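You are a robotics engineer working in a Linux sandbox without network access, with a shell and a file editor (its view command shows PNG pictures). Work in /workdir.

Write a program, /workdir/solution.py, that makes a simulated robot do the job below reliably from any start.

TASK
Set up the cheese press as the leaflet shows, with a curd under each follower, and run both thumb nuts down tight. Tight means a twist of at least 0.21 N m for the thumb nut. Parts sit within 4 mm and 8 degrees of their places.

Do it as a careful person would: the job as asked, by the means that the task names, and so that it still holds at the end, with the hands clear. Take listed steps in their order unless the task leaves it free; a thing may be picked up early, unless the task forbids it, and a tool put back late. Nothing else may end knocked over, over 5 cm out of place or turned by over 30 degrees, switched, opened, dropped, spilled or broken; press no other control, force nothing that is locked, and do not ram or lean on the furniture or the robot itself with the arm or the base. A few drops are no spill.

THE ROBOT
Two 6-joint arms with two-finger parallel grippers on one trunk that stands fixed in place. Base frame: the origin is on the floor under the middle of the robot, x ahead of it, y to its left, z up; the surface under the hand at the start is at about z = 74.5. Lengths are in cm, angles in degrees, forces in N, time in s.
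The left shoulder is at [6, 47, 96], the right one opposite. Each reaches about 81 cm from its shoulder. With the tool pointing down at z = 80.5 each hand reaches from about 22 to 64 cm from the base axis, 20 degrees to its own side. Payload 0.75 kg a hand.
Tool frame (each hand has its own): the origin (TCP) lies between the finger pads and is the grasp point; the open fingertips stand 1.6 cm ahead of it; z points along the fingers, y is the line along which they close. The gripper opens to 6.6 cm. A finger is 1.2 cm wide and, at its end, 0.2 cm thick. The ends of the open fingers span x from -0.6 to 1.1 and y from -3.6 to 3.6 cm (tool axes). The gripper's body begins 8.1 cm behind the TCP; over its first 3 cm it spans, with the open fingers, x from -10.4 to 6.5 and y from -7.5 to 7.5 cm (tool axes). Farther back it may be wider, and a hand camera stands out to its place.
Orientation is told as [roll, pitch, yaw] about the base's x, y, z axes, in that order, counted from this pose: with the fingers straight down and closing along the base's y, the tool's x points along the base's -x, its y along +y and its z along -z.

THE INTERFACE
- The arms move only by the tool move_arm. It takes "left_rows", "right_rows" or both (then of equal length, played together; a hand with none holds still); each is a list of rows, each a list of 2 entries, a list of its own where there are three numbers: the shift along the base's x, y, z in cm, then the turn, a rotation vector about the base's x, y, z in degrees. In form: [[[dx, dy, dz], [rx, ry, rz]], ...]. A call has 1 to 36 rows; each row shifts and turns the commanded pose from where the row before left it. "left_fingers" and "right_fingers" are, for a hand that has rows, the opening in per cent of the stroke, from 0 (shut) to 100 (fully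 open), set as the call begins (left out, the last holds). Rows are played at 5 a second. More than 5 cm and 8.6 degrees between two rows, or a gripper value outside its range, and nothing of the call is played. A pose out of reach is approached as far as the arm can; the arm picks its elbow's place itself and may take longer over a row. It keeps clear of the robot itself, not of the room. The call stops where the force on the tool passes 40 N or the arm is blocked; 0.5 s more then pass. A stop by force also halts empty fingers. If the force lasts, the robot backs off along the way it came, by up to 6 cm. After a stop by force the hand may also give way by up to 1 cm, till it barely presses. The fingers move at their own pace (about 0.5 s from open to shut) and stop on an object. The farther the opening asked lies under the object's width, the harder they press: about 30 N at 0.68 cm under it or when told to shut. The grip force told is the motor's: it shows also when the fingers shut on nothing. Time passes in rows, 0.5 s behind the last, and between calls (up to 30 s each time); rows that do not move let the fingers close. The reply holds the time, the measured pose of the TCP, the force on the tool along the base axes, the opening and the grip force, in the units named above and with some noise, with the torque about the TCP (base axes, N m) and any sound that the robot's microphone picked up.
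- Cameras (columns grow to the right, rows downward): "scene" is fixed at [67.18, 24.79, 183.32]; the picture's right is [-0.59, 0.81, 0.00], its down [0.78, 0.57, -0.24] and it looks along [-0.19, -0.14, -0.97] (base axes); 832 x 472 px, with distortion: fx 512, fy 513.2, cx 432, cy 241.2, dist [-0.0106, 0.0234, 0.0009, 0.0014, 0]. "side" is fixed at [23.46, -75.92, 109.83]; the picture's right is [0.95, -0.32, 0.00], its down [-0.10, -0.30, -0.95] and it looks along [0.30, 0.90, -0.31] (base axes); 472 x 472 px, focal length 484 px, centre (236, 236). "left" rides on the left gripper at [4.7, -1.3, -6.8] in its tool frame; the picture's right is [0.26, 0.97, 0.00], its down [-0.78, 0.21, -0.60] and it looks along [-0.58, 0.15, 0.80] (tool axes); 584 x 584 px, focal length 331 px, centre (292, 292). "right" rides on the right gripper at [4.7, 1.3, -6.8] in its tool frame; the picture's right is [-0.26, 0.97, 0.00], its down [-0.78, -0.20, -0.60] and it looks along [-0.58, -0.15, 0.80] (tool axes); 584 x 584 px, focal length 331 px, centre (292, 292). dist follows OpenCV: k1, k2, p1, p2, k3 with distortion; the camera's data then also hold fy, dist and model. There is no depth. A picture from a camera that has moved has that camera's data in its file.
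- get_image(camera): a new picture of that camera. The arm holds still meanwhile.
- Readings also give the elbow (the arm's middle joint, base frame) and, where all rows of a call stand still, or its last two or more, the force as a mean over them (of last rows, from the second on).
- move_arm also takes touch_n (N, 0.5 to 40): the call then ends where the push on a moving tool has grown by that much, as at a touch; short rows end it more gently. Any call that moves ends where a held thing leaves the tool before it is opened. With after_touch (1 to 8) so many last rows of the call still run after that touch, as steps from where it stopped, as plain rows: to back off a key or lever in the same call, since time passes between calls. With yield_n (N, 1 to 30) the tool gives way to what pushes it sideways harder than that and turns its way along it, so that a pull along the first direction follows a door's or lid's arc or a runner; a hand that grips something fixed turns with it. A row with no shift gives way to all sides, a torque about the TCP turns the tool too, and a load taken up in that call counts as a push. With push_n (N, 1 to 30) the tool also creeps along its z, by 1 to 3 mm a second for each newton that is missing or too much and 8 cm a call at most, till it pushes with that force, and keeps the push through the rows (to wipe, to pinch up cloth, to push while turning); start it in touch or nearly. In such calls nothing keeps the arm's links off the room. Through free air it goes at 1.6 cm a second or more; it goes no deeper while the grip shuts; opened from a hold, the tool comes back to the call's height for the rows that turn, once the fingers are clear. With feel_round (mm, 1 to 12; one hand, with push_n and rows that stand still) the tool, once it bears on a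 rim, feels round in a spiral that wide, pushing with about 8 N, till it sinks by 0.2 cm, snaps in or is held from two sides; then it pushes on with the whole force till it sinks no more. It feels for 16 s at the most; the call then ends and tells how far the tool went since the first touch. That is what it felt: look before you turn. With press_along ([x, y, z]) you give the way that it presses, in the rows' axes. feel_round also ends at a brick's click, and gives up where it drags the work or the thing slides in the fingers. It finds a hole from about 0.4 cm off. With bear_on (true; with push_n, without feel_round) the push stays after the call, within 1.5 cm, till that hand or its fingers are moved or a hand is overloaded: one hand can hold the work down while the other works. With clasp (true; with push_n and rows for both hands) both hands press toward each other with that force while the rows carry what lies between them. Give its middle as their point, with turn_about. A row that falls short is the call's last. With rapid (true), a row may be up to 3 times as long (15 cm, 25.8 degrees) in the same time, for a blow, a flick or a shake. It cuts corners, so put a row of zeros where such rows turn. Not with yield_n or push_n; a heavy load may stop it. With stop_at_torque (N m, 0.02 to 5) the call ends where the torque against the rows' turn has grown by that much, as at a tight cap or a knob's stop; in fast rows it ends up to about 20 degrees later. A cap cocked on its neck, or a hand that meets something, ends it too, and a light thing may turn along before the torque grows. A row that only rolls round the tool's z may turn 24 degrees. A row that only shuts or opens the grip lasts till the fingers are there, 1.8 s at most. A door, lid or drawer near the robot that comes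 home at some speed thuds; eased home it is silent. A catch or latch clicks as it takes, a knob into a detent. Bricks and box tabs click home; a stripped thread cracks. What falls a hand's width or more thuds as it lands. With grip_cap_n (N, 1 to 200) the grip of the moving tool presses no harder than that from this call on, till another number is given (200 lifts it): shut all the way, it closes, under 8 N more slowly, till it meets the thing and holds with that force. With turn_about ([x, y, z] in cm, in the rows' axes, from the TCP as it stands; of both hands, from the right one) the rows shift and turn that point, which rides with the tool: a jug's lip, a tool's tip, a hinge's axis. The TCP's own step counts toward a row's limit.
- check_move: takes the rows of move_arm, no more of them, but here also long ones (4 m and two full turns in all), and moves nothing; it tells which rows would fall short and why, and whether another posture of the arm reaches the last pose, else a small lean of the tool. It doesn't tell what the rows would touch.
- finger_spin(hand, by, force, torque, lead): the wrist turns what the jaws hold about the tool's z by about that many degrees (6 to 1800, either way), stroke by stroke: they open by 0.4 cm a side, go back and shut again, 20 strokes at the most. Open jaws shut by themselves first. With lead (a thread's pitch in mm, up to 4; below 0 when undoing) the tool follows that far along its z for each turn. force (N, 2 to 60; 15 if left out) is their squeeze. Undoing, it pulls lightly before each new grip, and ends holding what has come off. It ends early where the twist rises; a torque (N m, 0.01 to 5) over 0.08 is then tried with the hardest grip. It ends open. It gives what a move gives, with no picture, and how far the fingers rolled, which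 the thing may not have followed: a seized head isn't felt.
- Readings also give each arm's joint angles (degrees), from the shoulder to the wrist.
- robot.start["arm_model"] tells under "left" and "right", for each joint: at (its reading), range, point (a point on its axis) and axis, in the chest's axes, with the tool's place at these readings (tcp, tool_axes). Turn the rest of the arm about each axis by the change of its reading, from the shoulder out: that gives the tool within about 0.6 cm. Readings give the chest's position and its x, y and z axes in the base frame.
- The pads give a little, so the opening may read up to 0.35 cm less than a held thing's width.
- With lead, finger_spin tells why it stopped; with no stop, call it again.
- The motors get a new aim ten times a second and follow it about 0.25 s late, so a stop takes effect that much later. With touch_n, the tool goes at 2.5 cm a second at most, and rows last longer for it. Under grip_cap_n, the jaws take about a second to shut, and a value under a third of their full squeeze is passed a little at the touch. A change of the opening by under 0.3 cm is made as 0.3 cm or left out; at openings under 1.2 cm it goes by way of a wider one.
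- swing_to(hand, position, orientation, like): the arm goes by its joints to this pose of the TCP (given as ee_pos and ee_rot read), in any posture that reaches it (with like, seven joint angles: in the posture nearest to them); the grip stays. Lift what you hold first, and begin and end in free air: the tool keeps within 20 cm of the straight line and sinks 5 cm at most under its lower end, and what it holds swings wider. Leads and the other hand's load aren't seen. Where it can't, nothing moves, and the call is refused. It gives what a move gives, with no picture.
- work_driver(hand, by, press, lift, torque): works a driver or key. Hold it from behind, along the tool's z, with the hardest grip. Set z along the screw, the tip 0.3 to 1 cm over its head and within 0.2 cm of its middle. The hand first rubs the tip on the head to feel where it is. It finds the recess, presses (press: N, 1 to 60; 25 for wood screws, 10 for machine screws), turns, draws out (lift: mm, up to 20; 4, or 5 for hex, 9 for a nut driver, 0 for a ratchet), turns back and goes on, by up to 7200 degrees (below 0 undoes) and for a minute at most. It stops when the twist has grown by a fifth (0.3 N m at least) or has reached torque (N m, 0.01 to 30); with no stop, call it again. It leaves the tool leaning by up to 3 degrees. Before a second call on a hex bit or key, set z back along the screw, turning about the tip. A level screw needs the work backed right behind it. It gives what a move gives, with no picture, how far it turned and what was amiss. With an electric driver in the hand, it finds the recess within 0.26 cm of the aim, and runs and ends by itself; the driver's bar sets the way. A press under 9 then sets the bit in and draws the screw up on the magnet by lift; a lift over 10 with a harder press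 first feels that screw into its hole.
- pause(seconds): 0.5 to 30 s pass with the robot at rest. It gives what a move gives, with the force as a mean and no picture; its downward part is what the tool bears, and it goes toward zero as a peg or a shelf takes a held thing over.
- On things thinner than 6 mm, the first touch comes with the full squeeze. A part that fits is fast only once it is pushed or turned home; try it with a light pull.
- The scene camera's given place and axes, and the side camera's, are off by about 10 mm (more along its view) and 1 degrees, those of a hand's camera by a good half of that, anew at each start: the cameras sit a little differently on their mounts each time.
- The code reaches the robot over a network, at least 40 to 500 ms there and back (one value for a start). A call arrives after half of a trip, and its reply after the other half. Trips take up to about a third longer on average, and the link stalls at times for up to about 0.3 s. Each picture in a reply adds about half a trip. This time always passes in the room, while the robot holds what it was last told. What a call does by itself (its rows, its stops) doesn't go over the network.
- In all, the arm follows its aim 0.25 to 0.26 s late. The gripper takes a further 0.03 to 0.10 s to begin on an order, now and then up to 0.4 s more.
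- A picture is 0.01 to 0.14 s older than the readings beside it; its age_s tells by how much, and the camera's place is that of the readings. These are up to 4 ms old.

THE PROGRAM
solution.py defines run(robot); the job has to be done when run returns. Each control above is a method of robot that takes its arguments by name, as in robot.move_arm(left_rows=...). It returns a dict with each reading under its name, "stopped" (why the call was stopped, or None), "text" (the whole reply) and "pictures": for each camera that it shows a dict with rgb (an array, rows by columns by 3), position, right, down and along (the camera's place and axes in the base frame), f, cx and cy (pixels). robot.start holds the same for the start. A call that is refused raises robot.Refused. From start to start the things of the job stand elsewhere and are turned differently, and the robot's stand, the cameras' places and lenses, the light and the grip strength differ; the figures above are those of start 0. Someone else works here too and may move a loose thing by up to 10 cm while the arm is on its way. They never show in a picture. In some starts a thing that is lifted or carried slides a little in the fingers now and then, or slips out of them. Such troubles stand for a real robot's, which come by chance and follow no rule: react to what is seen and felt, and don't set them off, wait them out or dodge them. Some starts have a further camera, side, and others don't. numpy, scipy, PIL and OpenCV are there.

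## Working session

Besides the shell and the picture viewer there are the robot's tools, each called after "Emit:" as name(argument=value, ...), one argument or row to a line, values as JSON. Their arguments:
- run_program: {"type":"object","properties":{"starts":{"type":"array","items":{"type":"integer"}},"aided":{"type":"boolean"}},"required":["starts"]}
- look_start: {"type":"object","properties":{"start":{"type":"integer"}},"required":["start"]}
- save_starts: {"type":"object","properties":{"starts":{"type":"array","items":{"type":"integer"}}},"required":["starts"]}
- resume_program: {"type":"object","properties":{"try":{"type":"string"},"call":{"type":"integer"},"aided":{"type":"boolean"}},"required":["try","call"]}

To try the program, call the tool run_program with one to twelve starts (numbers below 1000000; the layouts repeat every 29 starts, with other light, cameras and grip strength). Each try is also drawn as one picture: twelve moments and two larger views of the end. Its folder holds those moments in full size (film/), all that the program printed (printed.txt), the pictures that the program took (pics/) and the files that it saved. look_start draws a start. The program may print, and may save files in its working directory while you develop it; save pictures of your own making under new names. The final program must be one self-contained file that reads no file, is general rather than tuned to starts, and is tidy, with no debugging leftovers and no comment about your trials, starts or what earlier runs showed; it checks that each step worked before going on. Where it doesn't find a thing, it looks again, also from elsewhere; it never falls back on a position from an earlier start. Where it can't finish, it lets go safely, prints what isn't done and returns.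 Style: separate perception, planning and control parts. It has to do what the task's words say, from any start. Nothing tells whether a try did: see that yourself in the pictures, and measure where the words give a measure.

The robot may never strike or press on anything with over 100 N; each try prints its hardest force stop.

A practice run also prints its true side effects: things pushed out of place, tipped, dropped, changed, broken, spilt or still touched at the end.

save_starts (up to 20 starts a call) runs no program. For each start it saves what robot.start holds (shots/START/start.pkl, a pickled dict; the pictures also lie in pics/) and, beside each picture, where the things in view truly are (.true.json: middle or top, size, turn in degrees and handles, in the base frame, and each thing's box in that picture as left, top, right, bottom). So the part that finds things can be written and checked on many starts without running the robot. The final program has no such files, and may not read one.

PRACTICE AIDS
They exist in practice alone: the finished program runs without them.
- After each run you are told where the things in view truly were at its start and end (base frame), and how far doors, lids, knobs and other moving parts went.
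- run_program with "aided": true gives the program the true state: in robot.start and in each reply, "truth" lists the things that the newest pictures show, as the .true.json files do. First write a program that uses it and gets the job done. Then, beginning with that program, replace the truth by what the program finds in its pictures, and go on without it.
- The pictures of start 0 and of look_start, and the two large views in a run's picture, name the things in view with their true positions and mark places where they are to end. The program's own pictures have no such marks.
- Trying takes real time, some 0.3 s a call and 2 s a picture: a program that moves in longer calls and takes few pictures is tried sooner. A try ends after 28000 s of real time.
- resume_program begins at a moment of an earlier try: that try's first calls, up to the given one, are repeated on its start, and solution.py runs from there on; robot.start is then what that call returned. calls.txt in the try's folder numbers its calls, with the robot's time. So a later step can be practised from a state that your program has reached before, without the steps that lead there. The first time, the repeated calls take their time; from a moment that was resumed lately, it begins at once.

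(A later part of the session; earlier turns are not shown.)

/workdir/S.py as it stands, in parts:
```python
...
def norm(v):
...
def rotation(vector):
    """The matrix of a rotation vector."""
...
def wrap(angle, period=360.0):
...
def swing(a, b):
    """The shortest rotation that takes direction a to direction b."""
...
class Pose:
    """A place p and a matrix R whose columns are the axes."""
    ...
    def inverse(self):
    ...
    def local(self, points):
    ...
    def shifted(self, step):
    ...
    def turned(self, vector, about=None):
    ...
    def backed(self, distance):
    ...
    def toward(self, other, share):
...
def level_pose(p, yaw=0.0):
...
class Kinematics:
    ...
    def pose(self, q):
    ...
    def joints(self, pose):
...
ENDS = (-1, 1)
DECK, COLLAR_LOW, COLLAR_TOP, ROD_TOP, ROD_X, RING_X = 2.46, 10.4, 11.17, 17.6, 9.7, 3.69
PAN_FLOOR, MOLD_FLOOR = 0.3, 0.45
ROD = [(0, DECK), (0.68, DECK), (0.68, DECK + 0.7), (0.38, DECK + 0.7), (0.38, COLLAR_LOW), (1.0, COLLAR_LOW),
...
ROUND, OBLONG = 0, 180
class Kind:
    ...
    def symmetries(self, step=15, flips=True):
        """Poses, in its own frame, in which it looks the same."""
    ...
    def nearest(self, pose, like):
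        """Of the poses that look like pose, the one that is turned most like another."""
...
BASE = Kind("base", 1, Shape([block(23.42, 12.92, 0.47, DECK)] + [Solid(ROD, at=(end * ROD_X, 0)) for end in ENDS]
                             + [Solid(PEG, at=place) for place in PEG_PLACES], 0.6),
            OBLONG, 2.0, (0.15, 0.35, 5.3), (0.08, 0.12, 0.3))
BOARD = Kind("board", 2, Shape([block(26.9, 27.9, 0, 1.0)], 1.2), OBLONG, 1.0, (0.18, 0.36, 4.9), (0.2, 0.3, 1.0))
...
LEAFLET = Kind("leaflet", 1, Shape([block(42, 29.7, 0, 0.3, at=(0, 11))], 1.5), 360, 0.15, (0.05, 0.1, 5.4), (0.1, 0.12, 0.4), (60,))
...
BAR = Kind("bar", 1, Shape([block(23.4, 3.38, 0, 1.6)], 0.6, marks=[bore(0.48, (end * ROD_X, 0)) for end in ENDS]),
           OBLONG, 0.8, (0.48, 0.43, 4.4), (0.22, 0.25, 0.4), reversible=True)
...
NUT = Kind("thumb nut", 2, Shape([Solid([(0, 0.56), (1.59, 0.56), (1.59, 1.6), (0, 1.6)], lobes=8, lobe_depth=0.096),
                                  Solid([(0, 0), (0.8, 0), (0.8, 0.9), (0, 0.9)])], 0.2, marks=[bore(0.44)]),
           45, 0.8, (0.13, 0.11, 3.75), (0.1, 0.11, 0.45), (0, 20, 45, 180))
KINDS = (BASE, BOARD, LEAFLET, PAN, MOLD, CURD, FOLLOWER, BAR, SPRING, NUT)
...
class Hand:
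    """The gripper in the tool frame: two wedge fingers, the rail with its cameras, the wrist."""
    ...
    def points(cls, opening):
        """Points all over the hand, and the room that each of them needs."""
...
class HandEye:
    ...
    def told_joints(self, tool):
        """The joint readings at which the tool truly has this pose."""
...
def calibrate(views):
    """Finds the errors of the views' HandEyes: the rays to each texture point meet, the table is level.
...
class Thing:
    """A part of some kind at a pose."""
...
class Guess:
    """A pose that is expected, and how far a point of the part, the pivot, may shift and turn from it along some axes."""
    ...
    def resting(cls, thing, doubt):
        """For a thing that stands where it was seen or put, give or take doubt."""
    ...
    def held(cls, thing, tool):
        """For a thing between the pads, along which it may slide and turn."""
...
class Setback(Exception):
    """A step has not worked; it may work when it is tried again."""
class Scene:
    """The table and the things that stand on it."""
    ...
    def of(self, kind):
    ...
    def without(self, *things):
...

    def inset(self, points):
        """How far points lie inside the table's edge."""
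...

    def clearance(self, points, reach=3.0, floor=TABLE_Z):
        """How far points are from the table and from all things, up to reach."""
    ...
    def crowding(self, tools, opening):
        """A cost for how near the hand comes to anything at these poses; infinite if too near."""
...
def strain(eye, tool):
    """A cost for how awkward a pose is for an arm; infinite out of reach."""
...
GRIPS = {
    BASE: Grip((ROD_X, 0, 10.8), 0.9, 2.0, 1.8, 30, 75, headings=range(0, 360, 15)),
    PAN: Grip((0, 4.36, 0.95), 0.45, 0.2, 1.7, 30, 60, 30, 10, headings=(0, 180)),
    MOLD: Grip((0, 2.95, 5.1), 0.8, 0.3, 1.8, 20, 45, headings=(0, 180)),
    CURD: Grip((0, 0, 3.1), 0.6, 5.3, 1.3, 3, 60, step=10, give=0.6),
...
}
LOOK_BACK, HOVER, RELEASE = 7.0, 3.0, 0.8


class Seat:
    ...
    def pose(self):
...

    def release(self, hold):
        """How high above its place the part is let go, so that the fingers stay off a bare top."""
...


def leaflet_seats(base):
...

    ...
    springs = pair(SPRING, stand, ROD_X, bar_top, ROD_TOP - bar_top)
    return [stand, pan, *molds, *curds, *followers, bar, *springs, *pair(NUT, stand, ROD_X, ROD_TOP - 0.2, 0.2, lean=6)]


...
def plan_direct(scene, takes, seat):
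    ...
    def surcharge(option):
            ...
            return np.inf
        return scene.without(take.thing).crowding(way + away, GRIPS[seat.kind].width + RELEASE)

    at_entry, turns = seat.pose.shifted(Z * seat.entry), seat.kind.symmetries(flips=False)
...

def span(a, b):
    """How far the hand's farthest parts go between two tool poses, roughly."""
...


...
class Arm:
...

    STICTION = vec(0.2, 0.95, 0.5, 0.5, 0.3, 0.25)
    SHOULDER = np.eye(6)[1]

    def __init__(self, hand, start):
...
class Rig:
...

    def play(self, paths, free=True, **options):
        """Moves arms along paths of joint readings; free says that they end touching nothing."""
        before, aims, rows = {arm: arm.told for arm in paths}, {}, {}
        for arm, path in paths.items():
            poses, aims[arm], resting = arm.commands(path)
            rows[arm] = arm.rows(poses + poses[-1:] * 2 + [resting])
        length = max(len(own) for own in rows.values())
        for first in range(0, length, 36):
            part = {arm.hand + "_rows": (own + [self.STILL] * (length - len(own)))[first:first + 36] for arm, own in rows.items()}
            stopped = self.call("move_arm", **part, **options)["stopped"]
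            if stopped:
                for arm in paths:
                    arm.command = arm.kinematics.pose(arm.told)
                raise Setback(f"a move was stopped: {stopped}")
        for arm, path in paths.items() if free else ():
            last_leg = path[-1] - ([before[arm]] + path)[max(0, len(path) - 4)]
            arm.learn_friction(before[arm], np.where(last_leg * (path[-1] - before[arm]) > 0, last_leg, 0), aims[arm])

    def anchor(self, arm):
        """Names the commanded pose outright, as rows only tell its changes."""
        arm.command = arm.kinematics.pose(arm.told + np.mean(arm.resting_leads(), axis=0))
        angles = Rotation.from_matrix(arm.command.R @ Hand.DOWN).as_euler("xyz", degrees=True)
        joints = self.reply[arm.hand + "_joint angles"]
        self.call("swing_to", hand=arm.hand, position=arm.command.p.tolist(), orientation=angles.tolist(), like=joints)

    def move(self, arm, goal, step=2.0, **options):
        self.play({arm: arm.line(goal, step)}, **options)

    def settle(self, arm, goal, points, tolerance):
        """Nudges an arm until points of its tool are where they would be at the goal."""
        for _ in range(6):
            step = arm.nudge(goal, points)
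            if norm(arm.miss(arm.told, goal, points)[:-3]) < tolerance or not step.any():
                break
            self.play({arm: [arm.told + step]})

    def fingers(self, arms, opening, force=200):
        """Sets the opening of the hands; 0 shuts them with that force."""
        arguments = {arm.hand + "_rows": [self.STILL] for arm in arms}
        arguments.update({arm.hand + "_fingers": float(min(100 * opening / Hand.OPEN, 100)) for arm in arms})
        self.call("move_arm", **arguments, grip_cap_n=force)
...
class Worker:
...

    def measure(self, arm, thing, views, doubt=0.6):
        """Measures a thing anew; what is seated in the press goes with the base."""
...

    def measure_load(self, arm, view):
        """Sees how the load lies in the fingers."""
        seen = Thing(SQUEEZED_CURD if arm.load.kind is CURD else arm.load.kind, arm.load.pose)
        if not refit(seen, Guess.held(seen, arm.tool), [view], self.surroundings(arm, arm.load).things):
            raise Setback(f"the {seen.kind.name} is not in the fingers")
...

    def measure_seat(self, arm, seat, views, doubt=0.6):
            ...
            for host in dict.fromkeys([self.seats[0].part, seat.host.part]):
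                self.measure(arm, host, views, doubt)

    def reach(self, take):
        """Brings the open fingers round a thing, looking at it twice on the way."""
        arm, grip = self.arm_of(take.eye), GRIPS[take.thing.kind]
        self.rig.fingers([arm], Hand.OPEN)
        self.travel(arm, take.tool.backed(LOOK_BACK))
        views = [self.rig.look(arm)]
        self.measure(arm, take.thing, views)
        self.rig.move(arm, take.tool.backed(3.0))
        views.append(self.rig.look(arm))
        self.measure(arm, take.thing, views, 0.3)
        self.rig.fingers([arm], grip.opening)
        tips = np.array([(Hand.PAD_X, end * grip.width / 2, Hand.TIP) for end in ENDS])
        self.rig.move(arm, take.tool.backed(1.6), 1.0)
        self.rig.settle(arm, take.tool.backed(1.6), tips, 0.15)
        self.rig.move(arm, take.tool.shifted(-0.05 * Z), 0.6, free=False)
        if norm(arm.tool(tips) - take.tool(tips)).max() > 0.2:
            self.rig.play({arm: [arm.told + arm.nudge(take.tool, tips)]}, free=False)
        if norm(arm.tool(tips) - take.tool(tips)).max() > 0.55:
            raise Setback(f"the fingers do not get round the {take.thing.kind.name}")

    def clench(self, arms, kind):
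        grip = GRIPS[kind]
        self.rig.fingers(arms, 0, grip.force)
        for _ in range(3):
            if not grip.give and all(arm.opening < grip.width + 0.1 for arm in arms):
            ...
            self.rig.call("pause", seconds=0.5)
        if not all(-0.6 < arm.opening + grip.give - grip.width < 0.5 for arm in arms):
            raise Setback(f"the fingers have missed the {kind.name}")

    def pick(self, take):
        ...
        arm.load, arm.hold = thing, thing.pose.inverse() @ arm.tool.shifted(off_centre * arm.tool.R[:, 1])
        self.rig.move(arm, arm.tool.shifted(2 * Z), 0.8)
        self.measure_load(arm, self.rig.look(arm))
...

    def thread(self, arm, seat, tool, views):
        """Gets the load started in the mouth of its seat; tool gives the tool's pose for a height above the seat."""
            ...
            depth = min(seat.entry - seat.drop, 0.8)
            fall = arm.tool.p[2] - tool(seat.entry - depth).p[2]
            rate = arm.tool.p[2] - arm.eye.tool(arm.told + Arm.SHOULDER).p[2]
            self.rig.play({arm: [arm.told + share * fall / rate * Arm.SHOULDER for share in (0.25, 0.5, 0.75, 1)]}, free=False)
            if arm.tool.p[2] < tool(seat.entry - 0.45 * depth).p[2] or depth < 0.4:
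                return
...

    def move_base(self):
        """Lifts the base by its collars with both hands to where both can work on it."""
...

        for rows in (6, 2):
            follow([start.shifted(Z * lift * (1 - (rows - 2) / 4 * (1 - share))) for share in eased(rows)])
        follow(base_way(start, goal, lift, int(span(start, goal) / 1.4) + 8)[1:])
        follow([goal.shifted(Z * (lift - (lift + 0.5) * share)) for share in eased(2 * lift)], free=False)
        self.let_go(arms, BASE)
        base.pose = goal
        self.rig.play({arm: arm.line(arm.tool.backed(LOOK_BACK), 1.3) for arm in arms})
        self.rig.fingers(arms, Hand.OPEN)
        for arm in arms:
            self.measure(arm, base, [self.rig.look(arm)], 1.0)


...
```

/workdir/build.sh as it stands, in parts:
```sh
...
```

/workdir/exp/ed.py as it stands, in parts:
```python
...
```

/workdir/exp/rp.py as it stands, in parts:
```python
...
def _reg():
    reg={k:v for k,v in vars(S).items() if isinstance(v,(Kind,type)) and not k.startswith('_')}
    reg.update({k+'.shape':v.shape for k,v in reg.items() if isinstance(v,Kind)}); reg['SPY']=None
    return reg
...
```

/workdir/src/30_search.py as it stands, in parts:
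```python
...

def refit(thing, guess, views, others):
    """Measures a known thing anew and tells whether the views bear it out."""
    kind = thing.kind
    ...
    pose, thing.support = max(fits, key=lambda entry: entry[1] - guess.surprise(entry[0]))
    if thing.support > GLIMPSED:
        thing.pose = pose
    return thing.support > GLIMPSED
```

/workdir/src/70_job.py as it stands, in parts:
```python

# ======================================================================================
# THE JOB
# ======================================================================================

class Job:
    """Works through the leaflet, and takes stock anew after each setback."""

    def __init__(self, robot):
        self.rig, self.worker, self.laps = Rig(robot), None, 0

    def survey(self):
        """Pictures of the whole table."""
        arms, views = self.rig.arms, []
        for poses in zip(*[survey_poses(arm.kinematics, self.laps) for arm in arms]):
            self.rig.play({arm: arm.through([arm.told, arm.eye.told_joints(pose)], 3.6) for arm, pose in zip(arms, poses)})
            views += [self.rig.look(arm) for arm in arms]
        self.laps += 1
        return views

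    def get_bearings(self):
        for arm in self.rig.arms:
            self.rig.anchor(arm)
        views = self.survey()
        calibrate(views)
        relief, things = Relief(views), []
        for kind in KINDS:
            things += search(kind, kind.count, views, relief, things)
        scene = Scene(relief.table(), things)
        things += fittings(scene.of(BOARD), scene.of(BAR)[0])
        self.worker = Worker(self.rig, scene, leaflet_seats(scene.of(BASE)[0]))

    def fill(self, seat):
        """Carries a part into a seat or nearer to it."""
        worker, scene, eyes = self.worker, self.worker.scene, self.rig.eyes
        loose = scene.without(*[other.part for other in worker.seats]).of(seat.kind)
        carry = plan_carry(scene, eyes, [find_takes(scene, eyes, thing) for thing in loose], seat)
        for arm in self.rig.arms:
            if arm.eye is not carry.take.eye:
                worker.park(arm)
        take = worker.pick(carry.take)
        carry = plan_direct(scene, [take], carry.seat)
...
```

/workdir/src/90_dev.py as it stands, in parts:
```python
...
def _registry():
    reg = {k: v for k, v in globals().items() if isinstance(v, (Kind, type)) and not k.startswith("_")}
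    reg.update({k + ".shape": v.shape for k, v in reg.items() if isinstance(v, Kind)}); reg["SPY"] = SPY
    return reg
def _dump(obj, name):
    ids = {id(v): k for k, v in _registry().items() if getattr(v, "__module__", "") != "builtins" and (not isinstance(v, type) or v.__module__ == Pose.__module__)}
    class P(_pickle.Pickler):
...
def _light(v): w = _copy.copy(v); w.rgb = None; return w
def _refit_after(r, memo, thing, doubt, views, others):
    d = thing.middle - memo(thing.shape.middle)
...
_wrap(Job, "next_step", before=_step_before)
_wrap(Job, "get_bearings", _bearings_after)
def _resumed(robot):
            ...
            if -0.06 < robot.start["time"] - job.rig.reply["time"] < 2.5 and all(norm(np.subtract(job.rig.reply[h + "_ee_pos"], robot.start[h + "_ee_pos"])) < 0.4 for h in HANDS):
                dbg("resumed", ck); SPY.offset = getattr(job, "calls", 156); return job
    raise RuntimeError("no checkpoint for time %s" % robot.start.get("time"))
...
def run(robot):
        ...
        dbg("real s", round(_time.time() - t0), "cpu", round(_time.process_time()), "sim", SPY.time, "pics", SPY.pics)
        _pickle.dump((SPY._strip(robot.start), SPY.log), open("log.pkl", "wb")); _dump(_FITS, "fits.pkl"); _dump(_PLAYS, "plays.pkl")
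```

```bash
cd /workdir && python - <<'E'
import pickle
s,log=pickle.load(open('runs/023_start0/log.pkl','rb'))
print('\n'.join(l for l in log[25][2]['text'].splitlines() if not l.startswith(('left','chest'))))
print(log[25][1]['right_rows'][1],len(log[25][1]['right_rows']))
for i in (22,24,25,26): print(i,log[i][0],log[i][2].get('right_joint angles'),log[i][2].get('right_moment'))
E
grep -n "" runs/023_start0/printed.txt | head; cat > exp/e11.py <<'E'
def nutz(): return [(t["centre"], t["yaw"], t["tilt"]) for t in SPY.truth if any(k in t["name"] for k in ("nut","base")) and t["centre"][2] > 80 and t["centre"][1] < 3]
def experiment(job):
    w, rig, scene = job.worker, job.rig, job.worker.scene
    arm = rig.arms[1]
    def roll(by, opening, step=23.5, **o):
        n = int(abs(by) / step) + 1
        row = [[0, 0, 0], (arm.command.axis * by / n).tolist()]
        arm.command = arm.command.turned(arm.command.axis * by)
        r = rig.call("move_arm", right_rows=[Rig.STILL] + [row] * n, right_fingers=100 * opening / 6.6, grip_cap_n=200, **o)
        if r["stopped"]: arm.command = arm.kinematics.pose(arm.told)
        return "t %.0f j6 %.1f lag %.2f M %.3f F %s w %.2f g %.0f" % (r["time"], arm.told[5], arm.kinematics.joints(arm.command)[5] - arm.told[5], np.dot(r["right_moment"], arm.command.axis), r["right_contact_force"], arm.opening, r["right_finger_force"])
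    dbg(roll(38, 4.6)); dbg(roll(0, 0))
    for k in range(16):
        a = roll(2, 0); rig.look(arm); dbg(k, a, nutz())
        if np.dot(rig.reply["right_moment"], arm.command.axis) < -0.9: break
    dbg(roll(0, 4.6))
E
./build.sh exp/e11.py; echo 023_start0 > resume.txt
```

```text
time: 821.5
right_ee_pos: [29.12, -9.68, 92.93]
right_ee_rot: [-2.1, 1.0, 91.1]
right_contact_force: [-1.0, -4.6, 1.6]
right_moment: [0.06, -0.12, -0.33]
right_width: 3.0
right_finger_force: 29.8
right_joint angles: [59.3, 18.9, 0.0, 89.7, -2.5, 71.2, -31.1]
right_elbow: [13.78, -33.81, 122.51]
right joints allow a turn about the tool's z of: [200.0, -140.0]
stopped in row 8 (right hand): the torque grew by the amount asked; the commanded pose is now the measured one
[[0, 0, 0], [1.0890030394810961, 0.37944818824042986, -22.470427042057786]] 15
22 move_arm [59.6, 18.9, 0.0, 89.6, -1.7, 70.4, 155.6] [-0.21, 0.33, 0.06]
24 get_image None None
25 move_arm [59.3, 18.9, 0.0, 89.7, -2.5, 71.2, -31.1] [0.06, -0.12, -0.33]
26 move_arm [59.1, 20.2, 0.0, 87.0, -1.0, 74.6, -159.8] [0.26, -0.1, -0.02]
1889 solution.py
```

Emit:
resume_program(
  try="023_start0",
  call=398,
  aided=true,
)

```text
start 0: the program ran to its end; ended at 850 s after 35 calls; force stops 0; side effects: none; picture: runs/024_start0/film.png
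truly, at the start (base frame, cm): cheese press base middle [44.9, 11.2, 83.3], turned 101.0 degrees; whey pan middle [66.7, 45.7, 76.3], turned 103.0 degrees; cheese mold middle [47.8, 52.1, 78.5], turned -107.0 degrees; cheese curd middle [54.2, -10.2, 77.5], turned -85.0 degrees; follower middle [36.8, -17.6, 77.3], turned 173.0 degrees; cheese mold middle [60.1, 28.6, 78.5], turned -52.0 degrees; cheese curd middle [55.0, -19.2, 77.5], turned -85.0 degrees; follower middle [41.3, -8.2, 77.7], turned -61.0 degrees; press bar middle [63.2, -17.9, 77.1], turned -85.0 degrees; press spring middle [48.5, 31.5, 77.0], turned 86.0 degrees; press spring middle [42.7, 27.6, 77.0], turned -178.0 degrees; thumb nut middle [57.5, -26.4, 76.3], turned 131.0 degrees; thumb nut middle [41.6, -28.9, 76.3], turned 155.0 degrees; second cheese press parts board middle [53.0, -18.8, 75.4], turned -85.0 degrees
truly, at the end (base frame, cm): cheese press base middle [29.5, -0.3, 83.3], turned 90.0 degrees; whey pan middle [29.4, -0.3, 77.8], turned -90.0 degrees; cheese mold middle [29.5, 3.5, 80.4], turned 57.0 degrees; follower middle [29.4, -3.8, 84.0], turned -41.0 degrees; cheese mold middle [29.4, -3.9, 80.4], turned -31.0 degrees; follower middle [29.4, 3.4, 84.0], turned -76.0 degrees; press bar middle [29.5, -0.3, 87.1], turned -90.0 degrees; press spring middle [29.4, 9.3, 89.4], turned 42.0 degrees; press spring middle [29.5, -10.1, 89.4], turned -142.0 degrees; thumb nut middle [57.5, -26.4, 76.3], turned 131.0 degrees; thumb nut middle [29.5, -10.0, 91.7], turned -131.0 degrees; second cheese press parts board middle [53.0, -18.8, 75.4], turned -85.0 degrees; first cheese press parts board middle [53.5, 39.0, 75.6], turned -90.0 degrees
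```

```bash
cd /workdir && cut -c1-330 runs/024_start0/dev.txt | grep -v "^  File\|play\|fit#"
```

```text
resumed /workdir/runs/023_start0/ck_398.pkl
t 825 j6 -123.2 lag 3.15 M -0.036 F [2.6, 2.8, 1.4] w 4.56 g 0
t 827 j6 -122.8 lag 2.76 M -0.003 F [0.1, 0.7, 3.2] w 3.08 g 30
0 t 828 j6 -122.7 lag 4.67 M -0.476 F [3.0, 5.0, 5.2] w 3.08 g 30 [([29.5, -0.3, 83.3], 90.0, 0), ([29.5, -10.0, 91.7], -129.0, 0)]
1 t 829 j6 -121.0 lag 4.98 M -0.444 F [3.6, 5.3, 3.8] w 3.08 g 30 [([29.5, -0.3, 83.3], 90.0, 0), ([29.5, -10.0, 91.7], -129.0, 0)]
2 t 830 j6 -118.9 lag 4.89 M -0.454 F [2.9, 4.6, 3.8] w 3.08 g 30 [([29.5, -0.3, 83.3], 90.0, 0), ([29.5, -10.0, 91.7], -129.0, 0)]
3 t 832 j6 -116.5 lag 4.52 M -0.413 F [3.9, 4.5, 4.6] w 3.12 g 30 [([29.5, -0.3, 83.3], 90.0, 0), ([29.5, -10.0, 91.7], -129.0, 0)]
4 t 833 j6 -114.3 lag 4.30 M -0.316 F [5.6, 7.9, 8.7] w 3.12 g 30 [([29.5, -0.3, 83.3], 90.0, 0), ([29.5, -10.0, 91.7], -129.0, 0)]
5 t 835 j6 -111.9 lag 3.89 M -0.275 F [6.0, 7.8, 6.8] w 3.12 g 30 [([29.5, -0.3, 83.3], 90.0, 0), ([29.5, -10.0, 91.7], -129.0, 0)]
6 t 836 j6 -110.0 lag 3.96 M -0.284 F [5.4, 7.5, 6.9] w 3.08 g 30 [([29.5, -0.3, 83.3], 90.0, 0), ([29.5, -10.0, 91.7], -129.0, 0)]
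7 t 837 j6 -107.7 lag 3.73 M -0.204 F [4.5, 8.4, 7.3] w 3.08 g 30 [([29.5, -0.3, 83.3], 90.0, 0), ([29.5, -10.0, 91.7], -130.0, 0)]
8 t 839 j6 -105.8 lag 3.77 M -0.175 F [5.0, 8.1, 8.1] w 3.08 g 30 [([29.5, -0.3, 83.3], 90.0, 0), ([29.5, -10.0, 91.7], -130.0, 0)]
9 t 840 j6 -103.4 lag 3.42 M -0.112 F [4.5, 6.7, 6.6] w 3.04 g 30 [([29.5, -0.3, 83.3], 90.0, 0), ([29.5, -10.0, 91.7], -130.0, 0)]
10 t 842 j6 -101.8 lag 3.82 M -0.193 F [4.6, 8.2, 5.8] w 3.04 g 30 [([29.5, -0.3, 83.3], 90.0, 0), ([29.5, -10.0, 91.7], -130.0, 0)]
11 t 843 j6 -100.0 lag 4.04 M -0.233 F [5.7, 7.6, 5.5] w 3.04 g 30 [([29.5, -0.3, 83.3], 90.0, 0), ([29.5, -10.0, 91.7], -130.0, 0)]
12 t 844 j6 -98.2 lag 4.22 M -0.323 F [5.6, 5.7, 2.3] w 3.00 g 30 [([29.5, -0.3, 83.3], 90.0, 0), ([29.5, -10.0, 91.7], -130.0, 0)]
13 t 846 j6 -96.8 lag 4.79 M -0.472 F [7.5, 8.6, 5.5] w 3.00 g 30 [([29.5, -0.3, 83.3], 90.0, 0), ([29.5, -10.0, 91.7], -130.0, 0)]
14 t 847 j6 -95.1 lag 5.06 M -0.519 F [3.7, 4.8, 1.3] w 3.00 g 30 [([29.5, -0.3, 83.3], 90.0, 0), ([29.5, -10.0, 91.7], -130.0, 0)]
15 t 849 j6 -93.0 lag 5.05 M -0.546 F [6.0, 4.5, 3.3] w 3.04 g 30 [([29.5, -0.3, 83.3], 90.0, 0), ([29.5, -10.0, 91.7], -130.0, 0)]
t 850 j6 -90.8 lag 2.76 M -0.058 F [3.3, 6.1, 1.2] w 4.64 g 0
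real s 73 cpu 1 sim 850.2 pics 16
```

```bash
cd /workdir && export OMP_NUM_THREADS=1
PYTHONPATH=exp python - <<'E'
from ed import *
sub('10',"= 2.46, 10.4","= 2.48, 10.4")
sub('10',"PAN_FLOOR, MOLD_FLOOR = 0.3, 0.45","PAN_FLOOR, MOLD_FLOOR = 0.34, 0.46")
sub('40',"pair(NUT, stand, ROD_X, ROD_TOP - 0.2, 0.2, lean=6)]","pair(NUT, stand, ROD_X, ROD_TOP - 0.45, 0.45, lean=6)]")
sub('40',"LOOK_BACK, HOVER, RELEASE = 7.0, 3.0, 0.8","LOOK_BACK, HOVER, RELEASE = 7.0, 3.0, 0.8\nNUT_TRAVEL = 0.78")
sub('40','''    def release(self, hold):''','''    def holds(self, thing):
        """Whether a thing sits here; a nut may be anywhere on its thread."""
        pose = self.kind.nearest(thing.pose, self.pose)
        off = self.pose.local(pose(self.kind.shape.middle)) - self.kind.shape.middle
        turn = abs(wrap(pose.yaw - self.pose.yaw)) if self.kind.period == OBLONG else 0
        return norm(off[:2]) < 0.38 and -0.45 - NUT_TRAVEL * (self.kind is NUT) < off[2] < 0.45 and max(pose.tilt, turn) < 6

    def release(self, hold):''')
sub('40','''        return scene.without(take.thing).crowding(way + away, GRIPS[seat.kind].width + RELEASE)
''','''        short_stroke = max(0, take.eye.told_joints(way[0])[5] + 30) / 80 if seat.host and seat.kind is NUT else 0
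        return short_stroke + scene.without(take.thing).crowding(way + away, GRIPS[seat.kind].width + RELEASE)
''')
sub('40','''def span(a, b):''','''def plan_set_down(scene, take):
    """A carry of a held thing to a free spot near by: upright if that can be, else as it hangs."""
    thing, tried = take.thing, []
    spots = sorted(free_spots(scene, thing), key=lambda spot: norm(spot[0].p - thing.middle) - 2 * spot[1])
    for pose, _ in spots:
        if len(tried) < 30 and all(norm(pose.p - other.p) > 4 or pose.yaw != other.yaw for other in tried):
            tried.append(pose)
    for pose in tried:
        carry = plan_direct(scene, [take], Seat(thing.kind, None, pose, 0.5))
        if carry.cost < 10:
            return carry
    hanging = Pose(R=thing.pose.R)
    lowest = hanging(np.vstack([thing.shape.skin, take.hold(Hand.points(Hand.OPEN)[0])]))[:, 2].min()
    hanging.p = -hanging(thing.shape.middle) * (1, 1, 0) - lowest * Z
    for pose in tried:
        if np.isfinite(strain(take.eye, level_pose(pose.p) @ hanging @ take.hold)):
            return Carry(0, take, Seat(thing.kind, None, level_pose(pose.p), 0.5), hanging)
    raise Setback(f"there is no room to set the {thing.kind.name} down")


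def plan_turning(eyes, nut):
    """The take of a nut on its rod: along the rod, with the pads on two lobes each."""
    hold = Pose(2.05 * Z, rotation(Z * 22.5) @ Hand.DOWN)
    takes = [Take(0, eye, nut, turn, hold, 0) for eye in eyes for turn in NUT.symmetries()]
    for take in takes:
        take.cost = strain(take.eye, take.tool) + strain(take.eye, take.tool.backed(LOOK_BACK))
        take.cost += abs(take.eye.told_joints(take.tool)[5] + 90) / 200
    best = min(takes, key=lambda take: take.cost)
    if np.isinf(best.cost):
        raise Setback("no arm reaches the thumb nut")
    return best


def span(a, b):''')
between('50',"    def play(","    def move(",'''    def play(self, paths, free=True, **options):
        """Moves arms along paths of joint readings; free says that they end touching nothing."""
        before, aims, rows = {arm: arm.told for arm in paths}, {}, {}
        for arm, path in paths.items():
            poses, aims[arm], resting = arm.commands(path)
            rows[arm] = arm.rows(poses + poses[-1:] * 2 + [resting])
        length = max(len(own) for own in rows.values())
        for first in range(0, length, 36):
            part = {arm.hand + "_rows": (own + [self.STILL] * (length - len(own)))[first:first + 36] for arm, own in rows.items()}
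            stopped = self.call("move_arm", **part, **options)["stopped"]
            if stopped:
                self.anchor(*paths)
                raise Setback(f"a move was {stopped}")
        for arm, path in paths.items() if free else ():
            if np.abs(path[-1] - arm.told).max() > 6:
                self.anchor(arm)
                raise Setback(f"the {arm.hand} arm has not got where it was sent")
            last_leg = path[-1] - ([before[arm]] + path)[max(0, len(path) - 4)]
            arm.learn_friction(before[arm], np.where(last_leg * (path[-1] - before[arm]) > 0, last_leg, 0), aims[arm])

    def anchor(self, *arms):
        """Names the commanded pose outright, as rows only tell its changes and a stop loses track of it."""
        for arm in arms:
            arm.command = arm.kinematics.pose(arm.told + np.mean(arm.resting_leads(), axis=0))
            angles = Rotation.from_matrix(arm.command.R @ Hand.DOWN).as_euler("xyz", degrees=True)
            try:
                self.call("swing_to", hand=arm.hand, position=arm.command.p.tolist(), orientation=angles.tolist(),
                          like=self.reply[arm.hand + "_joint angles"])
            except self.robot.Refused:
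                arm.command = arm.kinematics.pose(arm.told)

    def roll(self, arm, by, opening, force=200, **options):
        """Sets the fingers, then turns the hand about its axis. Returns the twist against the turn."""
        count, axis = int(abs(by) / 23.5) + 1, arm.command.axis
        rows = [self.STILL] + [[[0, 0, 0], (axis * by / count).tolist()]] * count
        arm.command = arm.command.turned(axis * by)
        self.call("move_arm", **{arm.hand + "_rows": rows, arm.hand + "_fingers": 100 * opening / Hand.OPEN}, grip_cap_n=force, **options)
        return -np.sign(by) * (axis @ self.reply[arm.hand + "_moment"])

''')
between('60',"    def measure(self","    def measure_load(",'''    def measure(self, arm, thing, views, doubt=0.6, need=SEEN):
        """Measures a thing anew."""
        before = thing.pose
        if not refit(thing, Guess.resting(thing, doubt), views, self.surroundings(arm, thing).things, need):
            raise Setback(f"the {thing.kind.name} is not where it was")
        if thing.kind is BASE:
            self.carry_along(before)

    def carry_along(self, before):
        """What is seated in the press goes with the base, which stood at before."""
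        for seat in self.seats[1:]:
            if seat.part:
                seat.part.pose = self.seats[0].part.pose @ before.inverse() @ seat.part.pose

''')
sub('60',"refit(seen, Guess.held(seen, arm.tool), [view], self.surroundings(arm, arm.load).things)","refit(seen, Guess.held(seen, arm.tool), [view], self.surroundings(arm, arm.load).things, GLIMPSED)")
sub('60',"self.measure(arm, host, views, doubt)","self.measure(arm, host, views, doubt, GLIMPSED)")
sub('30',"def refit(thing, guess, views, others):","def refit(thing, guess, views, others, need):")
sub('30',"tells whether the views bear it out.","tells whether it finds the support that it needs.")
sub('30',"""    if thing.support > GLIMPSED:
        thing.pose = pose
    return thing.support > GLIMPSED""","""    if thing.support > need:
        thing.pose = pose
    return thing.support > need""")
sub('90',"thing, doubt, views, others):","thing, doubt, views, others, need):")
between('60',"    def reach(","    def clench(",'''    def reach(self, take):
        """Brings the open fingers round a thing, looking at it twice on the way."""
        arm, grip, planned = self.arm_of(take.eye), GRIPS[take.thing.kind], take.tool
        self.rig.fingers([arm], Hand.OPEN)
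        self.travel(arm, take.tool.backed(LOOK_BACK))
        views = [self.rig.look(arm)]
        self.measure(arm, take.thing, views)
        if span(planned, take.tool) > 2 or norm(planned.p - take.tool.p) > 0.8:
            raise Setback(f"the {take.thing.kind.name} has been moved")
        self.rig.move(arm, take.tool.backed(3.0))
        views.append(self.rig.look(arm))
        self.measure(arm, take.thing, views, 0.3)
        self.rig.fingers([arm], grip.opening)
        tips = np.array([(Hand.PAD_X, end * grip.width / 2, Hand.TIP) for end in ENDS])
        self.rig.move(arm, take.tool.backed(1.6), 1.0)
        self.rig.settle(arm, take.tool.backed(1.6), tips, 0.15)
        self.rig.move(arm, take.tool.shifted(-0.05 * Z), 0.6, free=False)
        for _ in range(3):
            if norm(arm.tool(tips) - take.tool(tips)).max() > 0.25:
                self.rig.play({arm: [arm.told + arm.nudge(take.tool, tips)]}, free=False)
        if norm(arm.tool(tips) - take.tool(tips)).max() > 0.55:
            raise Setback(f"the fingers do not get round the {take.thing.kind.name}")

''')
between('60',"        self.rig.move(arm, arm.tool.shifted(2 * Z), 0.8)","    def thread(",'''        self.lift(arm, 2.2)
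        self.measure_load(arm, self.rig.look(arm))
        return Take(0, arm.eye, thing, Pose(), arm.hold, take.risk)

    def lift(self, arm, height):
        goal = arm.tool.shifted(height * Z)
        for _ in range(3):
            if goal.p[2] - arm.tool.p[2] > 0.6:
                self.rig.move(arm, goal, 0.8)

    def put(self, carry):
        """Brings the load into its seat, lets it go and sees where it has come to rest."""
        arm, seat, thing = self.arm_of(carry.take.eye), carry.seat, carry.take.thing

        def tool(height):
            return (seat.pose @ carry.turn).shifted(Z * height) @ arm.hold

        self.travel(arm, tool(seat.entry + HOVER))
        if seat.host:
            views = [self.rig.look(arm)]
            self.measure_load(arm, views[0])
            self.measure_seat(arm, seat, views)
            self.thread(arm, seat, tool, views)
        if seat.host and thing.kind is NUT:
            self.rig.roll(arm, min(Arm.ROLL_END - arm.told[5], 270), 0)
        else:
            self.lower(arm, tool, seat.release(arm.hold))
        thing.pose = Pose((seat.pose @ carry.turn).p, thing.pose.R if thing.kind is NUT else (seat.pose @ carry.turn).R)
        self.let_go([arm], thing.kind)
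        self.rig.move(arm, arm.tool.backed(LOOK_BACK), 1.3)
        self.rig.fingers([arm], Hand.OPEN)
        views = [self.rig.look(arm)]
        self.measure_seat(arm, seat, views, 0.4)
        self.measure(arm, thing, views)

    def lower(self, arm, tool, height):
        """Lowers the load to a height above its seat; tool gives the tool's pose for such a height."""
        for _ in range(2):
            if arm.tool.p[2] - tool(height).p[2] > 0.35:
                self.rig.move(arm, tool(height - 0.1), 0.7, free=False)

''')
sub('60',"if arm.tool.p[2] < tool(seat.entry - 0.45 * depth).p[2] or depth < 0.4:","if arm.tool.p[2] < tool(seat.entry - 0.45 * depth).p[2]:")
sub('60',"fall = arm.tool.p[2] - tool(seat.entry - depth).p[2]","fall = arm.tool.p[2] - tool(seat.entry - max(depth, 0.8)).p[2]")
sub('60',"    def move_base(",'''    def tighten(self, seat):
        """Runs a nut down onto its spring, stroke by stroke, and returns the twist that it then bears."""
        nut, opening = seat.part, GRIPS[NUT].opening
        nut.pose = level_pose(nut.pose.p, nut.pose.yaw)
        take = plan_turning(self.rig.eyes, nut)
        arm = self.clear_way_for(take.eye)
        self.reach(take)
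        for _ in range(18):
            self.rig.roll(arm, -45 * ((Arm.ROLL_END + arm.told[5]) // 45), opening)
            start = arm.told[5]
            self.rig.roll(arm, 45 * ((Arm.ROLL_END - start) // 45), 0, 15, stop_at_torque=0.1)
            if not 2.5 < arm.opening < 3.5:
                raise Setback("the fingers have missed the thumb nut")
            stopped = self.rig.reply["stopped"]
            self.rig.fingers([arm], opening)
            nut.pose = nut.pose.turned(-Z * (arm.told[5] - start)).shifted(-Z * PITCH * (arm.told[5] - start) / 360)
            if stopped:
                self.rig.anchor(arm)
            self.follow_nut(arm, seat, take.hold)
            twist = self.twist_home(arm) if stopped else 0
            if twist > TIGHT:
                break
        self.rig.move(arm, arm.tool.backed(LOOK_BACK), 1.3)
        self.rig.fingers([arm], Hand.OPEN)
        views = [self.rig.look(arm)]
        self.measure_seat(arm, seat, views, 0.4)
        self.measure(arm, nut, views)
        if twist <= TIGHT or nut.pose.p[2] > seat.pose.p[2] - NUT_TRAVEL + 0.4:
            raise Setback("the thumb nut does not run down")
        return twist

    def follow_nut(self, arm, seat, hold):
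        """Keeps the open fingers round a nut, which sinks and may drag the press a little."""
        nut, base, before = seat.part, self.seats[0].part, seat.part.pose
        guess = Guess(nut.pose, 0.15, (1, 1, 12), NUT.shape.middle)
        if not refit(nut, guess, [self.rig.look(arm)], self.surroundings(arm, nut).things, GLIMPSED):
            raise Setback("the thumb nut is not between the fingers")
        for thing in [seat.part for seat in self.seats if seat.part not in (None, nut)]:
            thing.pose = thing.pose.shifted((nut.pose.p - before.p) * (1, 1, 0))
        goal = Pose(nut.pose.p + hold.p, swing(arm.tool.axis, -Z) @ arm.tool.R)
        for _ in range(2):
            if norm(goal.p - arm.tool.p) > 0.2:
                self.rig.play({arm: [arm.told + arm.nudge(goal, np.zeros((1, 3)))]}, free=False)

    def twist_home(self, arm):
        """Turns a nut on in small steps with the hardest grip. Returns the greatest twist beyond the wrist's friction."""
        opening = GRIPS[NUT].opening
        self.rig.roll(arm, -45 * (arm.told[5] > Arm.ROLL_END - 70) - 3, opening)
        friction, twist, greatest, end = max(self.rig.roll(arm, 3, opening), 0.04), 0, 0, arm.told[5] + 55
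        while greatest < 1.4 * TIGHT and arm.kinematics.joints(arm.command)[5] < end:
            twist = self.rig.roll(arm, np.clip(8 * (1.5 * TIGHT - twist), 0.7, 2), 0) - friction
            greatest = max(greatest, twist)
        self.rig.fingers([arm], opening)
        return greatest

    def clear_way_for(self, eye):
        """Parks the other arm and returns the one with this eye."""
        for arm in self.rig.arms:
            if arm.eye is not eye:
                self.park(arm)
        return self.arm_of(eye)

    def free_hands(self):
        """Gets the hands out of the work, and sets down what they still hold."""
        for arm in self.rig.arms:
            if arm.load and self.grips(arm, arm.load.kind):
                self.lift(arm, 2.2)
                self.put(plan_set_down(self.scene, Take(0, arm.eye, arm.load, Pose(), arm.hold, 0)))
            elif arm.load or self.surroundings(arm).clearance(arm.tool(Hand.points(arm.opening)[0])).min() < 2.5:
                self.scene.things = self.scene.without(arm.load).things
                arm.load = None
                self.rig.fingers([arm], min(arm.opening + RELEASE, Hand.OPEN))
                self.rig.move(arm, arm.tool.backed(4), 1.0, free=False)
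        for arm in self.rig.arms:
            self.park(arm)
        self.rig.fingers(self.rig.arms, Hand.OPEN)

    def move_base(''')
sub('60',"        nut, base, before = seat.part, self.seats[0].part, seat.part.pose","        nut, before = seat.part, seat.part.pose")
sub('60','''        if not all(-0.6 < arm.opening + grip.give - grip.width < 0.5 for arm in arms):
            raise Setback(f"the fingers have missed the {kind.name}")
''','''        if not all(self.grips(arm, kind) for arm in arms):
            raise Setback(f"the fingers have missed the {kind.name}")

    @staticmethod
    def grips(arm, kind):
        """Whether the fingers stand as they do on a part of this kind."""
        grip = GRIPS[kind]
        return max(grip.width - grip.give - 0.6, 0.1) < arm.opening < grip.width - grip.give + 0.5
''')
sub('60',"if not 2.5 < arm.opening < 3.5:","if not self.grips(arm, NUT):")
sub('50',"    SHOULDER = np.eye(6)[1]\n","    SHOULDER, ROLL_END = np.eye(6)[1], 160\n")
sub('40',"NUT_TRAVEL = 0.78","NUT_TRAVEL, PITCH, TIGHT = 0.78, 0.125, 0.21")
between('60',"        for rows in (6, 2):","        self.rig.play({arm: arm.line(arm.tool.backed(LOOK_BACK), 1.3) for arm in arms})",'''        try:
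            for rows in (6, 2):
                follow([start.shifted(Z * lift * (1 - (rows - 2) / 4 * (1 - share))) for share in eased(rows)])
            follow(base_way(start, goal, lift, int(span(start, goal) / 1.4) + 8)[1:])
        finally:
            now = (arms[0].tool @ holds[0].inverse()).toward(arms[1].tool @ holds[1].inverse(), 0.5)
            base.pose = level_pose([*now.p[:2], start.p[2]], now.yaw)
            follow([base.pose.shifted(Z * (lift - (lift + 0.5) * share)) for share in eased(2 * lift)
                    if lift - (lift + 0.5) * share < now.p[2] - start.p[2]] or [base.pose], free=False)
            self.let_go(arms, BASE)
''')
open('src/70_job.py','w').write('''

# ======================================================================================
# THE JOB
# ======================================================================================

class Job:
    """Works through the leaflet, and takes stock anew after each setback."""

    SETBACKS, STEPS = 12, 45

    def __init__(self, robot):
        self.rig, self.worker, self.refusal = Rig(robot), None, robot.Refused
        self.laps, self.steps, self.tries, self.turned = 0, 0, 0, []

    def survey(self):
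        """Pictures of the whole table."""
        arms, views = self.rig.arms, []
        for poses in zip(*[survey_poses(arm.kinematics, self.laps) for arm in arms]):
            self.rig.play({arm: arm.through([arm.told, arm.eye.told_joints(pose)], 3.6) for arm, pose in zip(arms, poses)})
            views += [self.rig.look(arm) for arm in arms]
        self.laps += 1
        return views

    def get_bearings(self):
        """Calibrates the arms and finds the table and all that is on it."""
        self.rig.anchor(*self.rig.arms)
        views = []
        for _ in range(3):
            views += self.survey()
            if calibrate(views) > 60:
                relief, things = Relief(views), []
                for kind in KINDS:
                    things += search(kind, kind.count, views, relief, things)
                scene = Scene(relief.table(), things)
                if not scene.lacks():
                    things += fittings(scene.of(BOARD), scene.of(BAR)[0])
                    self.worker = Worker(self.rig, scene, leaflet_seats(scene.of(BASE)[0]))
                    return
        raise Setback("the parts are not all to be seen")

    def take_stock(self):
        """Checks what is known against new pictures, and looks for what is no longer where it was."""
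        worker, scene, views = self.worker, self.worker.scene, []
        worker.free_hands()
        for _ in range(3):
            views += self.survey()
            relief = Relief(views)
            worker.carry_along(find_base_again(worker.seats[0].part, views, relief, scene.things))
            review(scene, worker.seats, views, relief)
            if not scene.lacks():
                return
        raise Setback(f"a {scene.lacks()[0].name} is not to be seen")

    def fill(self, seat):
        """Carries a part into a seat or nearer to it. With each try it ventures farther from the plan that seems best."""
        worker, scene, eyes = self.worker, self.worker.scene, self.rig.eyes
        loose = scene.without(*[other.part for other in worker.seats]).of(seat.kind)
        choices, dice = [find_takes(scene, eyes, thing) for thing in loose], np.random.default_rng(self.steps)
        for take in itertools.chain(*choices):
            take.cost += max(self.tries - 1, 0) * dice.random()
        carry = plan_carry(scene, eyes, choices, seat)
        worker.clear_way_for(carry.take.eye)
        take = worker.pick(carry.take)
        carry = plan_direct(scene, [take], carry.seat)
        if carry.take is None:
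            carry = plan_carry(scene, eyes, [[take]], seat)
        worker.put(carry)
        if seat.holds(take.thing):
            seat.part, self.tries = take.thing, 0

    def next_step(self):
        """Does what is due. The first nut is tried once more when the second is tight."""
        seats = self.worker.seats
        empty = [seat for seat in seats if not seat.part]
        self.steps, self.tries = self.steps + 1, self.tries + 1
        if not seats[1].part and base_awkwardness(self.rig.eyes, [seats[0].part.pose])[0] > 25:
            self.worker.move_base()
        elif empty:
            self.fill(empty[0])
        else:
            self.turned.append(self.worker.tighten(seats[-2 + len(self.turned) % 2]))

    def left_to_do(self):
        if not self.worker:
            return ["the parts are not found, so nothing is set up"]
        missing = [f"a {seat.kind.name} is not in its place" for seat in self.worker.seats if not seat.part]
        return missing + ["the thumb nuts are not both known to be tight"] * (len(self.turned) < 3)

    def do(self):
        for setbacks in range(self.SETBACKS):
            try:
                if not self.worker:
                    self.get_bearings()
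                elif setbacks:
                    self.take_stock()
                while self.left_to_do() and self.steps < self.STEPS:
                    self.next_step()
                break
            except (Setback, self.refusal) as setback:
                print(f"Setback: {setback}")
        self.stand_clear()
        if self.left_to_do():
            print("Not done: " + "; ".join(self.left_to_do()))
        else:
            print("The press is set up; the nuts bore {:.2f} and {:.2f} N m.".format(*self.turned[1:]))

    def stand_clear(self):
        for _ in range(3 if self.worker else 0):
            try:
                return self.worker.free_hands()
            except (Setback, self.refusal) as setback:
                print(f"Setback: {setback}")


def run(robot):
    Job(robot).do()
''')
sub('40','''    def inset(self, points):''','''    def lacks(self):
        """The kinds of part of which some have not been found."""
        return [kind for kind in KINDS if kind is not LEAFLET and len(self.of(kind)) < kind.count]

    def inset(self, points):''')
open('src/30_search.py','a').write('''

def confirm(thing, views, things, need=SEEN):
    """Whether a thing is about where it was."""
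    others = [other for other in things if other is not thing]
    return refit(thing, Guess.resting(thing, 0.6), best_views(views, thing), others, need)


def find_base_again(base, views, relief, things):
    """Measures the base, wherever it is now, and returns where it was."""
    before = base.pose
    if not confirm(base, views, things):
        for found in search(BASE, 1, views, relief, []):
            base.pose = BASE.nearest(found.pose, before)
    return before


def review(scene, seats, views, relief):
    """Brings the parts in the scene and in the seats up to date with the views."""
    seated = [seat.part for seat in seats]
    for thing in [thing for thing in scene.things if thing.kind in KINDS[3:] and thing not in seated]:
        if not confirm(thing, views, scene.things, SURE):
            scene.things.remove(thing)
    for seat in seats[1:]:
        if seat.part and confirm(seat.part, views, scene.things, SURE) and not seat.holds(seat.part):
            seat.part = None
    for kind in scene.lacks():
        scene.things += search(kind, kind.count - len(scene.of(kind)), views, relief, scene.things)
    for seat in [seat for seat in seats if not seat.part]:
        if not seat.host.part:
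            break
        there = Thing(seat.kind, seat.pose)
        if seat.kind in scene.lacks() and confirm(there, views, scene.things, SURE):
            scene.things.append(there)
        seat.part = next(filter(seat.holds, scene.of(seat.kind)), None)
''')
sub('90','_wrap(Job, "get_bearings", _bearings_after)','''_wrap(Job, "get_bearings", _bearings_after); _wrap(Job, "take_stock", _bearings_after, _step_before)
_wrap(Rig, "roll", lambda r, m, rig, arm, by, opening, *a, **k: dbg("    roll %.1f open %.1f -> j6 %.1f twist %.2f w %.2f F %s" % (by, opening, arm.told[5], r, arm.opening, rig.reply[arm.hand + "_contact_force"])))
_wrap(Worker, "tighten", lambda r, m, w, s: dbg("    TIGHT %.2f off" % r, s.pose.local(s.part.pose.p)), lambda w, s: dbg(_tag(), "TIGHTEN"))
_wrap(_G, "identify", lambda r, m, kind, pose, *a: dbg("    identify", kind.name, pose.p, "->", r and "%s %.2f" % (r.middle, r.support)))
def _setback_init(s, text): Exception.__init__(s, text); dbg(_tag(), "SETBACK", text); _save()
Setback.__init__ = _setback_init
def _save(): _pickle.dump((SPY._strip(SPY.start), SPY.log), open("log.pkl", "wb")); _dump(_FITS, "fits.pkl"); _dump(_PLAYS, "plays.pkl")''')
sub('90','''        _pickle.dump((SPY._strip(robot.start), SPY.log), open("log.pkl", "wb")); _dump(_FITS, "fits.pkl"); _dump(_PLAYS, "plays.pkl")''','''        _save()''')
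sub('90','SPY.offset = getattr(job, "calls", 156); return job','''SPY.offset = job.calls
                for k, v in vars(Job(SPY)).items(): vars(job).setdefault(k, v)
                job.refusal = robot.Refused; return job''')
sub('90','reg["SPY"] = SPY','reg["SPY"] = SPY; reg["REFUSED"] = SPY.Refused')
sub('90','and (not isinstance(v, type) or v.__module__ == Pose.__module__)}','and (not isinstance(v, type) or v.__module__ == Pose.__module__) or k == "REFUSED"}')
sub('/workdir/exp/rp.py',"reg['SPY']=None","reg['SPY']=reg['REFUSED']=None")
E
echo 'Job.SETBACKS = 3' >> src/90_dev.py
./build.sh dev; echo 022_start0 > resume.txt
```

```text
2139 solution.py
```

Emit:
resume_program(
  try="022_start0",
  call=349,
  aided=true,
)

```text
start 0: the program ran to its end; ended at 715 s after 0 calls; force stops 0; side effects: none; picture: runs/025_start0/film.png
truly, at the start (base frame, cm): cheese press base middle [44.9, 11.2, 83.3], turned 101.0 degrees; whey pan middle [66.7, 45.7, 76.3], turned 103.0 degrees; cheese mold middle [47.8, 52.1, 78.5], turned -107.0 degrees; cheese curd middle [54.2, -10.2, 77.5], turned -85.0 degrees; follower middle [36.8, -17.6, 77.3], turned 173.0 degrees; cheese mold middle [60.1, 28.6, 78.5], turned -52.0 degrees; cheese curd middle [55.0, -19.2, 77.5], turned -85.0 degrees; follower middle [41.3, -8.2, 77.7], turned -61.0 degrees; press bar middle [63.2, -17.9, 77.1], turned -85.0 degrees; press spring middle [48.5, 31.5, 77.0], turned 86.0 degrees; press spring middle [42.7, 27.6, 77.0], turned -178.0 degrees; thumb nut middle [57.5, -26.4, 76.3], turned 131.0 degrees; thumb nut middle [41.6, -28.9, 76.3], turned 155.0 degrees; second cheese press parts board middle [53.0, -18.8, 75.4], turned -85.0 degrees
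truly, at the end (base frame, cm): cheese press base middle [29.2, 0.0, 83.3], turned 91.0 degrees; whey pan middle [29.1, 0.1, 77.8], turned -89.0 degrees; cheese mold middle [29.1, 3.8, 80.4], turned 58.0 degrees; follower middle [29.1, -3.5, 84.0], turned -40.0 degrees; cheese mold middle [29.2, -3.6, 80.4], turned -31.0 degrees; follower middle [29.1, 3.8, 84.0], turned -75.0 degrees; press bar middle [29.2, 0.0, 87.1], turned -89.0 degrees; press spring middle [29.0, 9.6, 89.4], turned 43.0 degrees; press spring middle [29.4, -9.8, 89.4], turned -141.0 degrees; thumb nut middle [57.5, -26.4, 76.3], turned 131.0 degrees; thumb nut middle [41.6, -28.9, 76.3], turned 155.0 degrees; second cheese press parts board middle [53.0, -18.8, 75.4], turned -85.0 degrees
KeyError: 'right'
```

```bash
cd /workdir && cut -c1-140 runs/025_start0/dev.txt | grep -v "^  File"
```

```text
resumed /workdir/runs/022_start0/ck_349.pkl
Traceback (most recent call last):
KeyError: 'right'
real s 0 cpu 1 sim 714.7 pics 0
```

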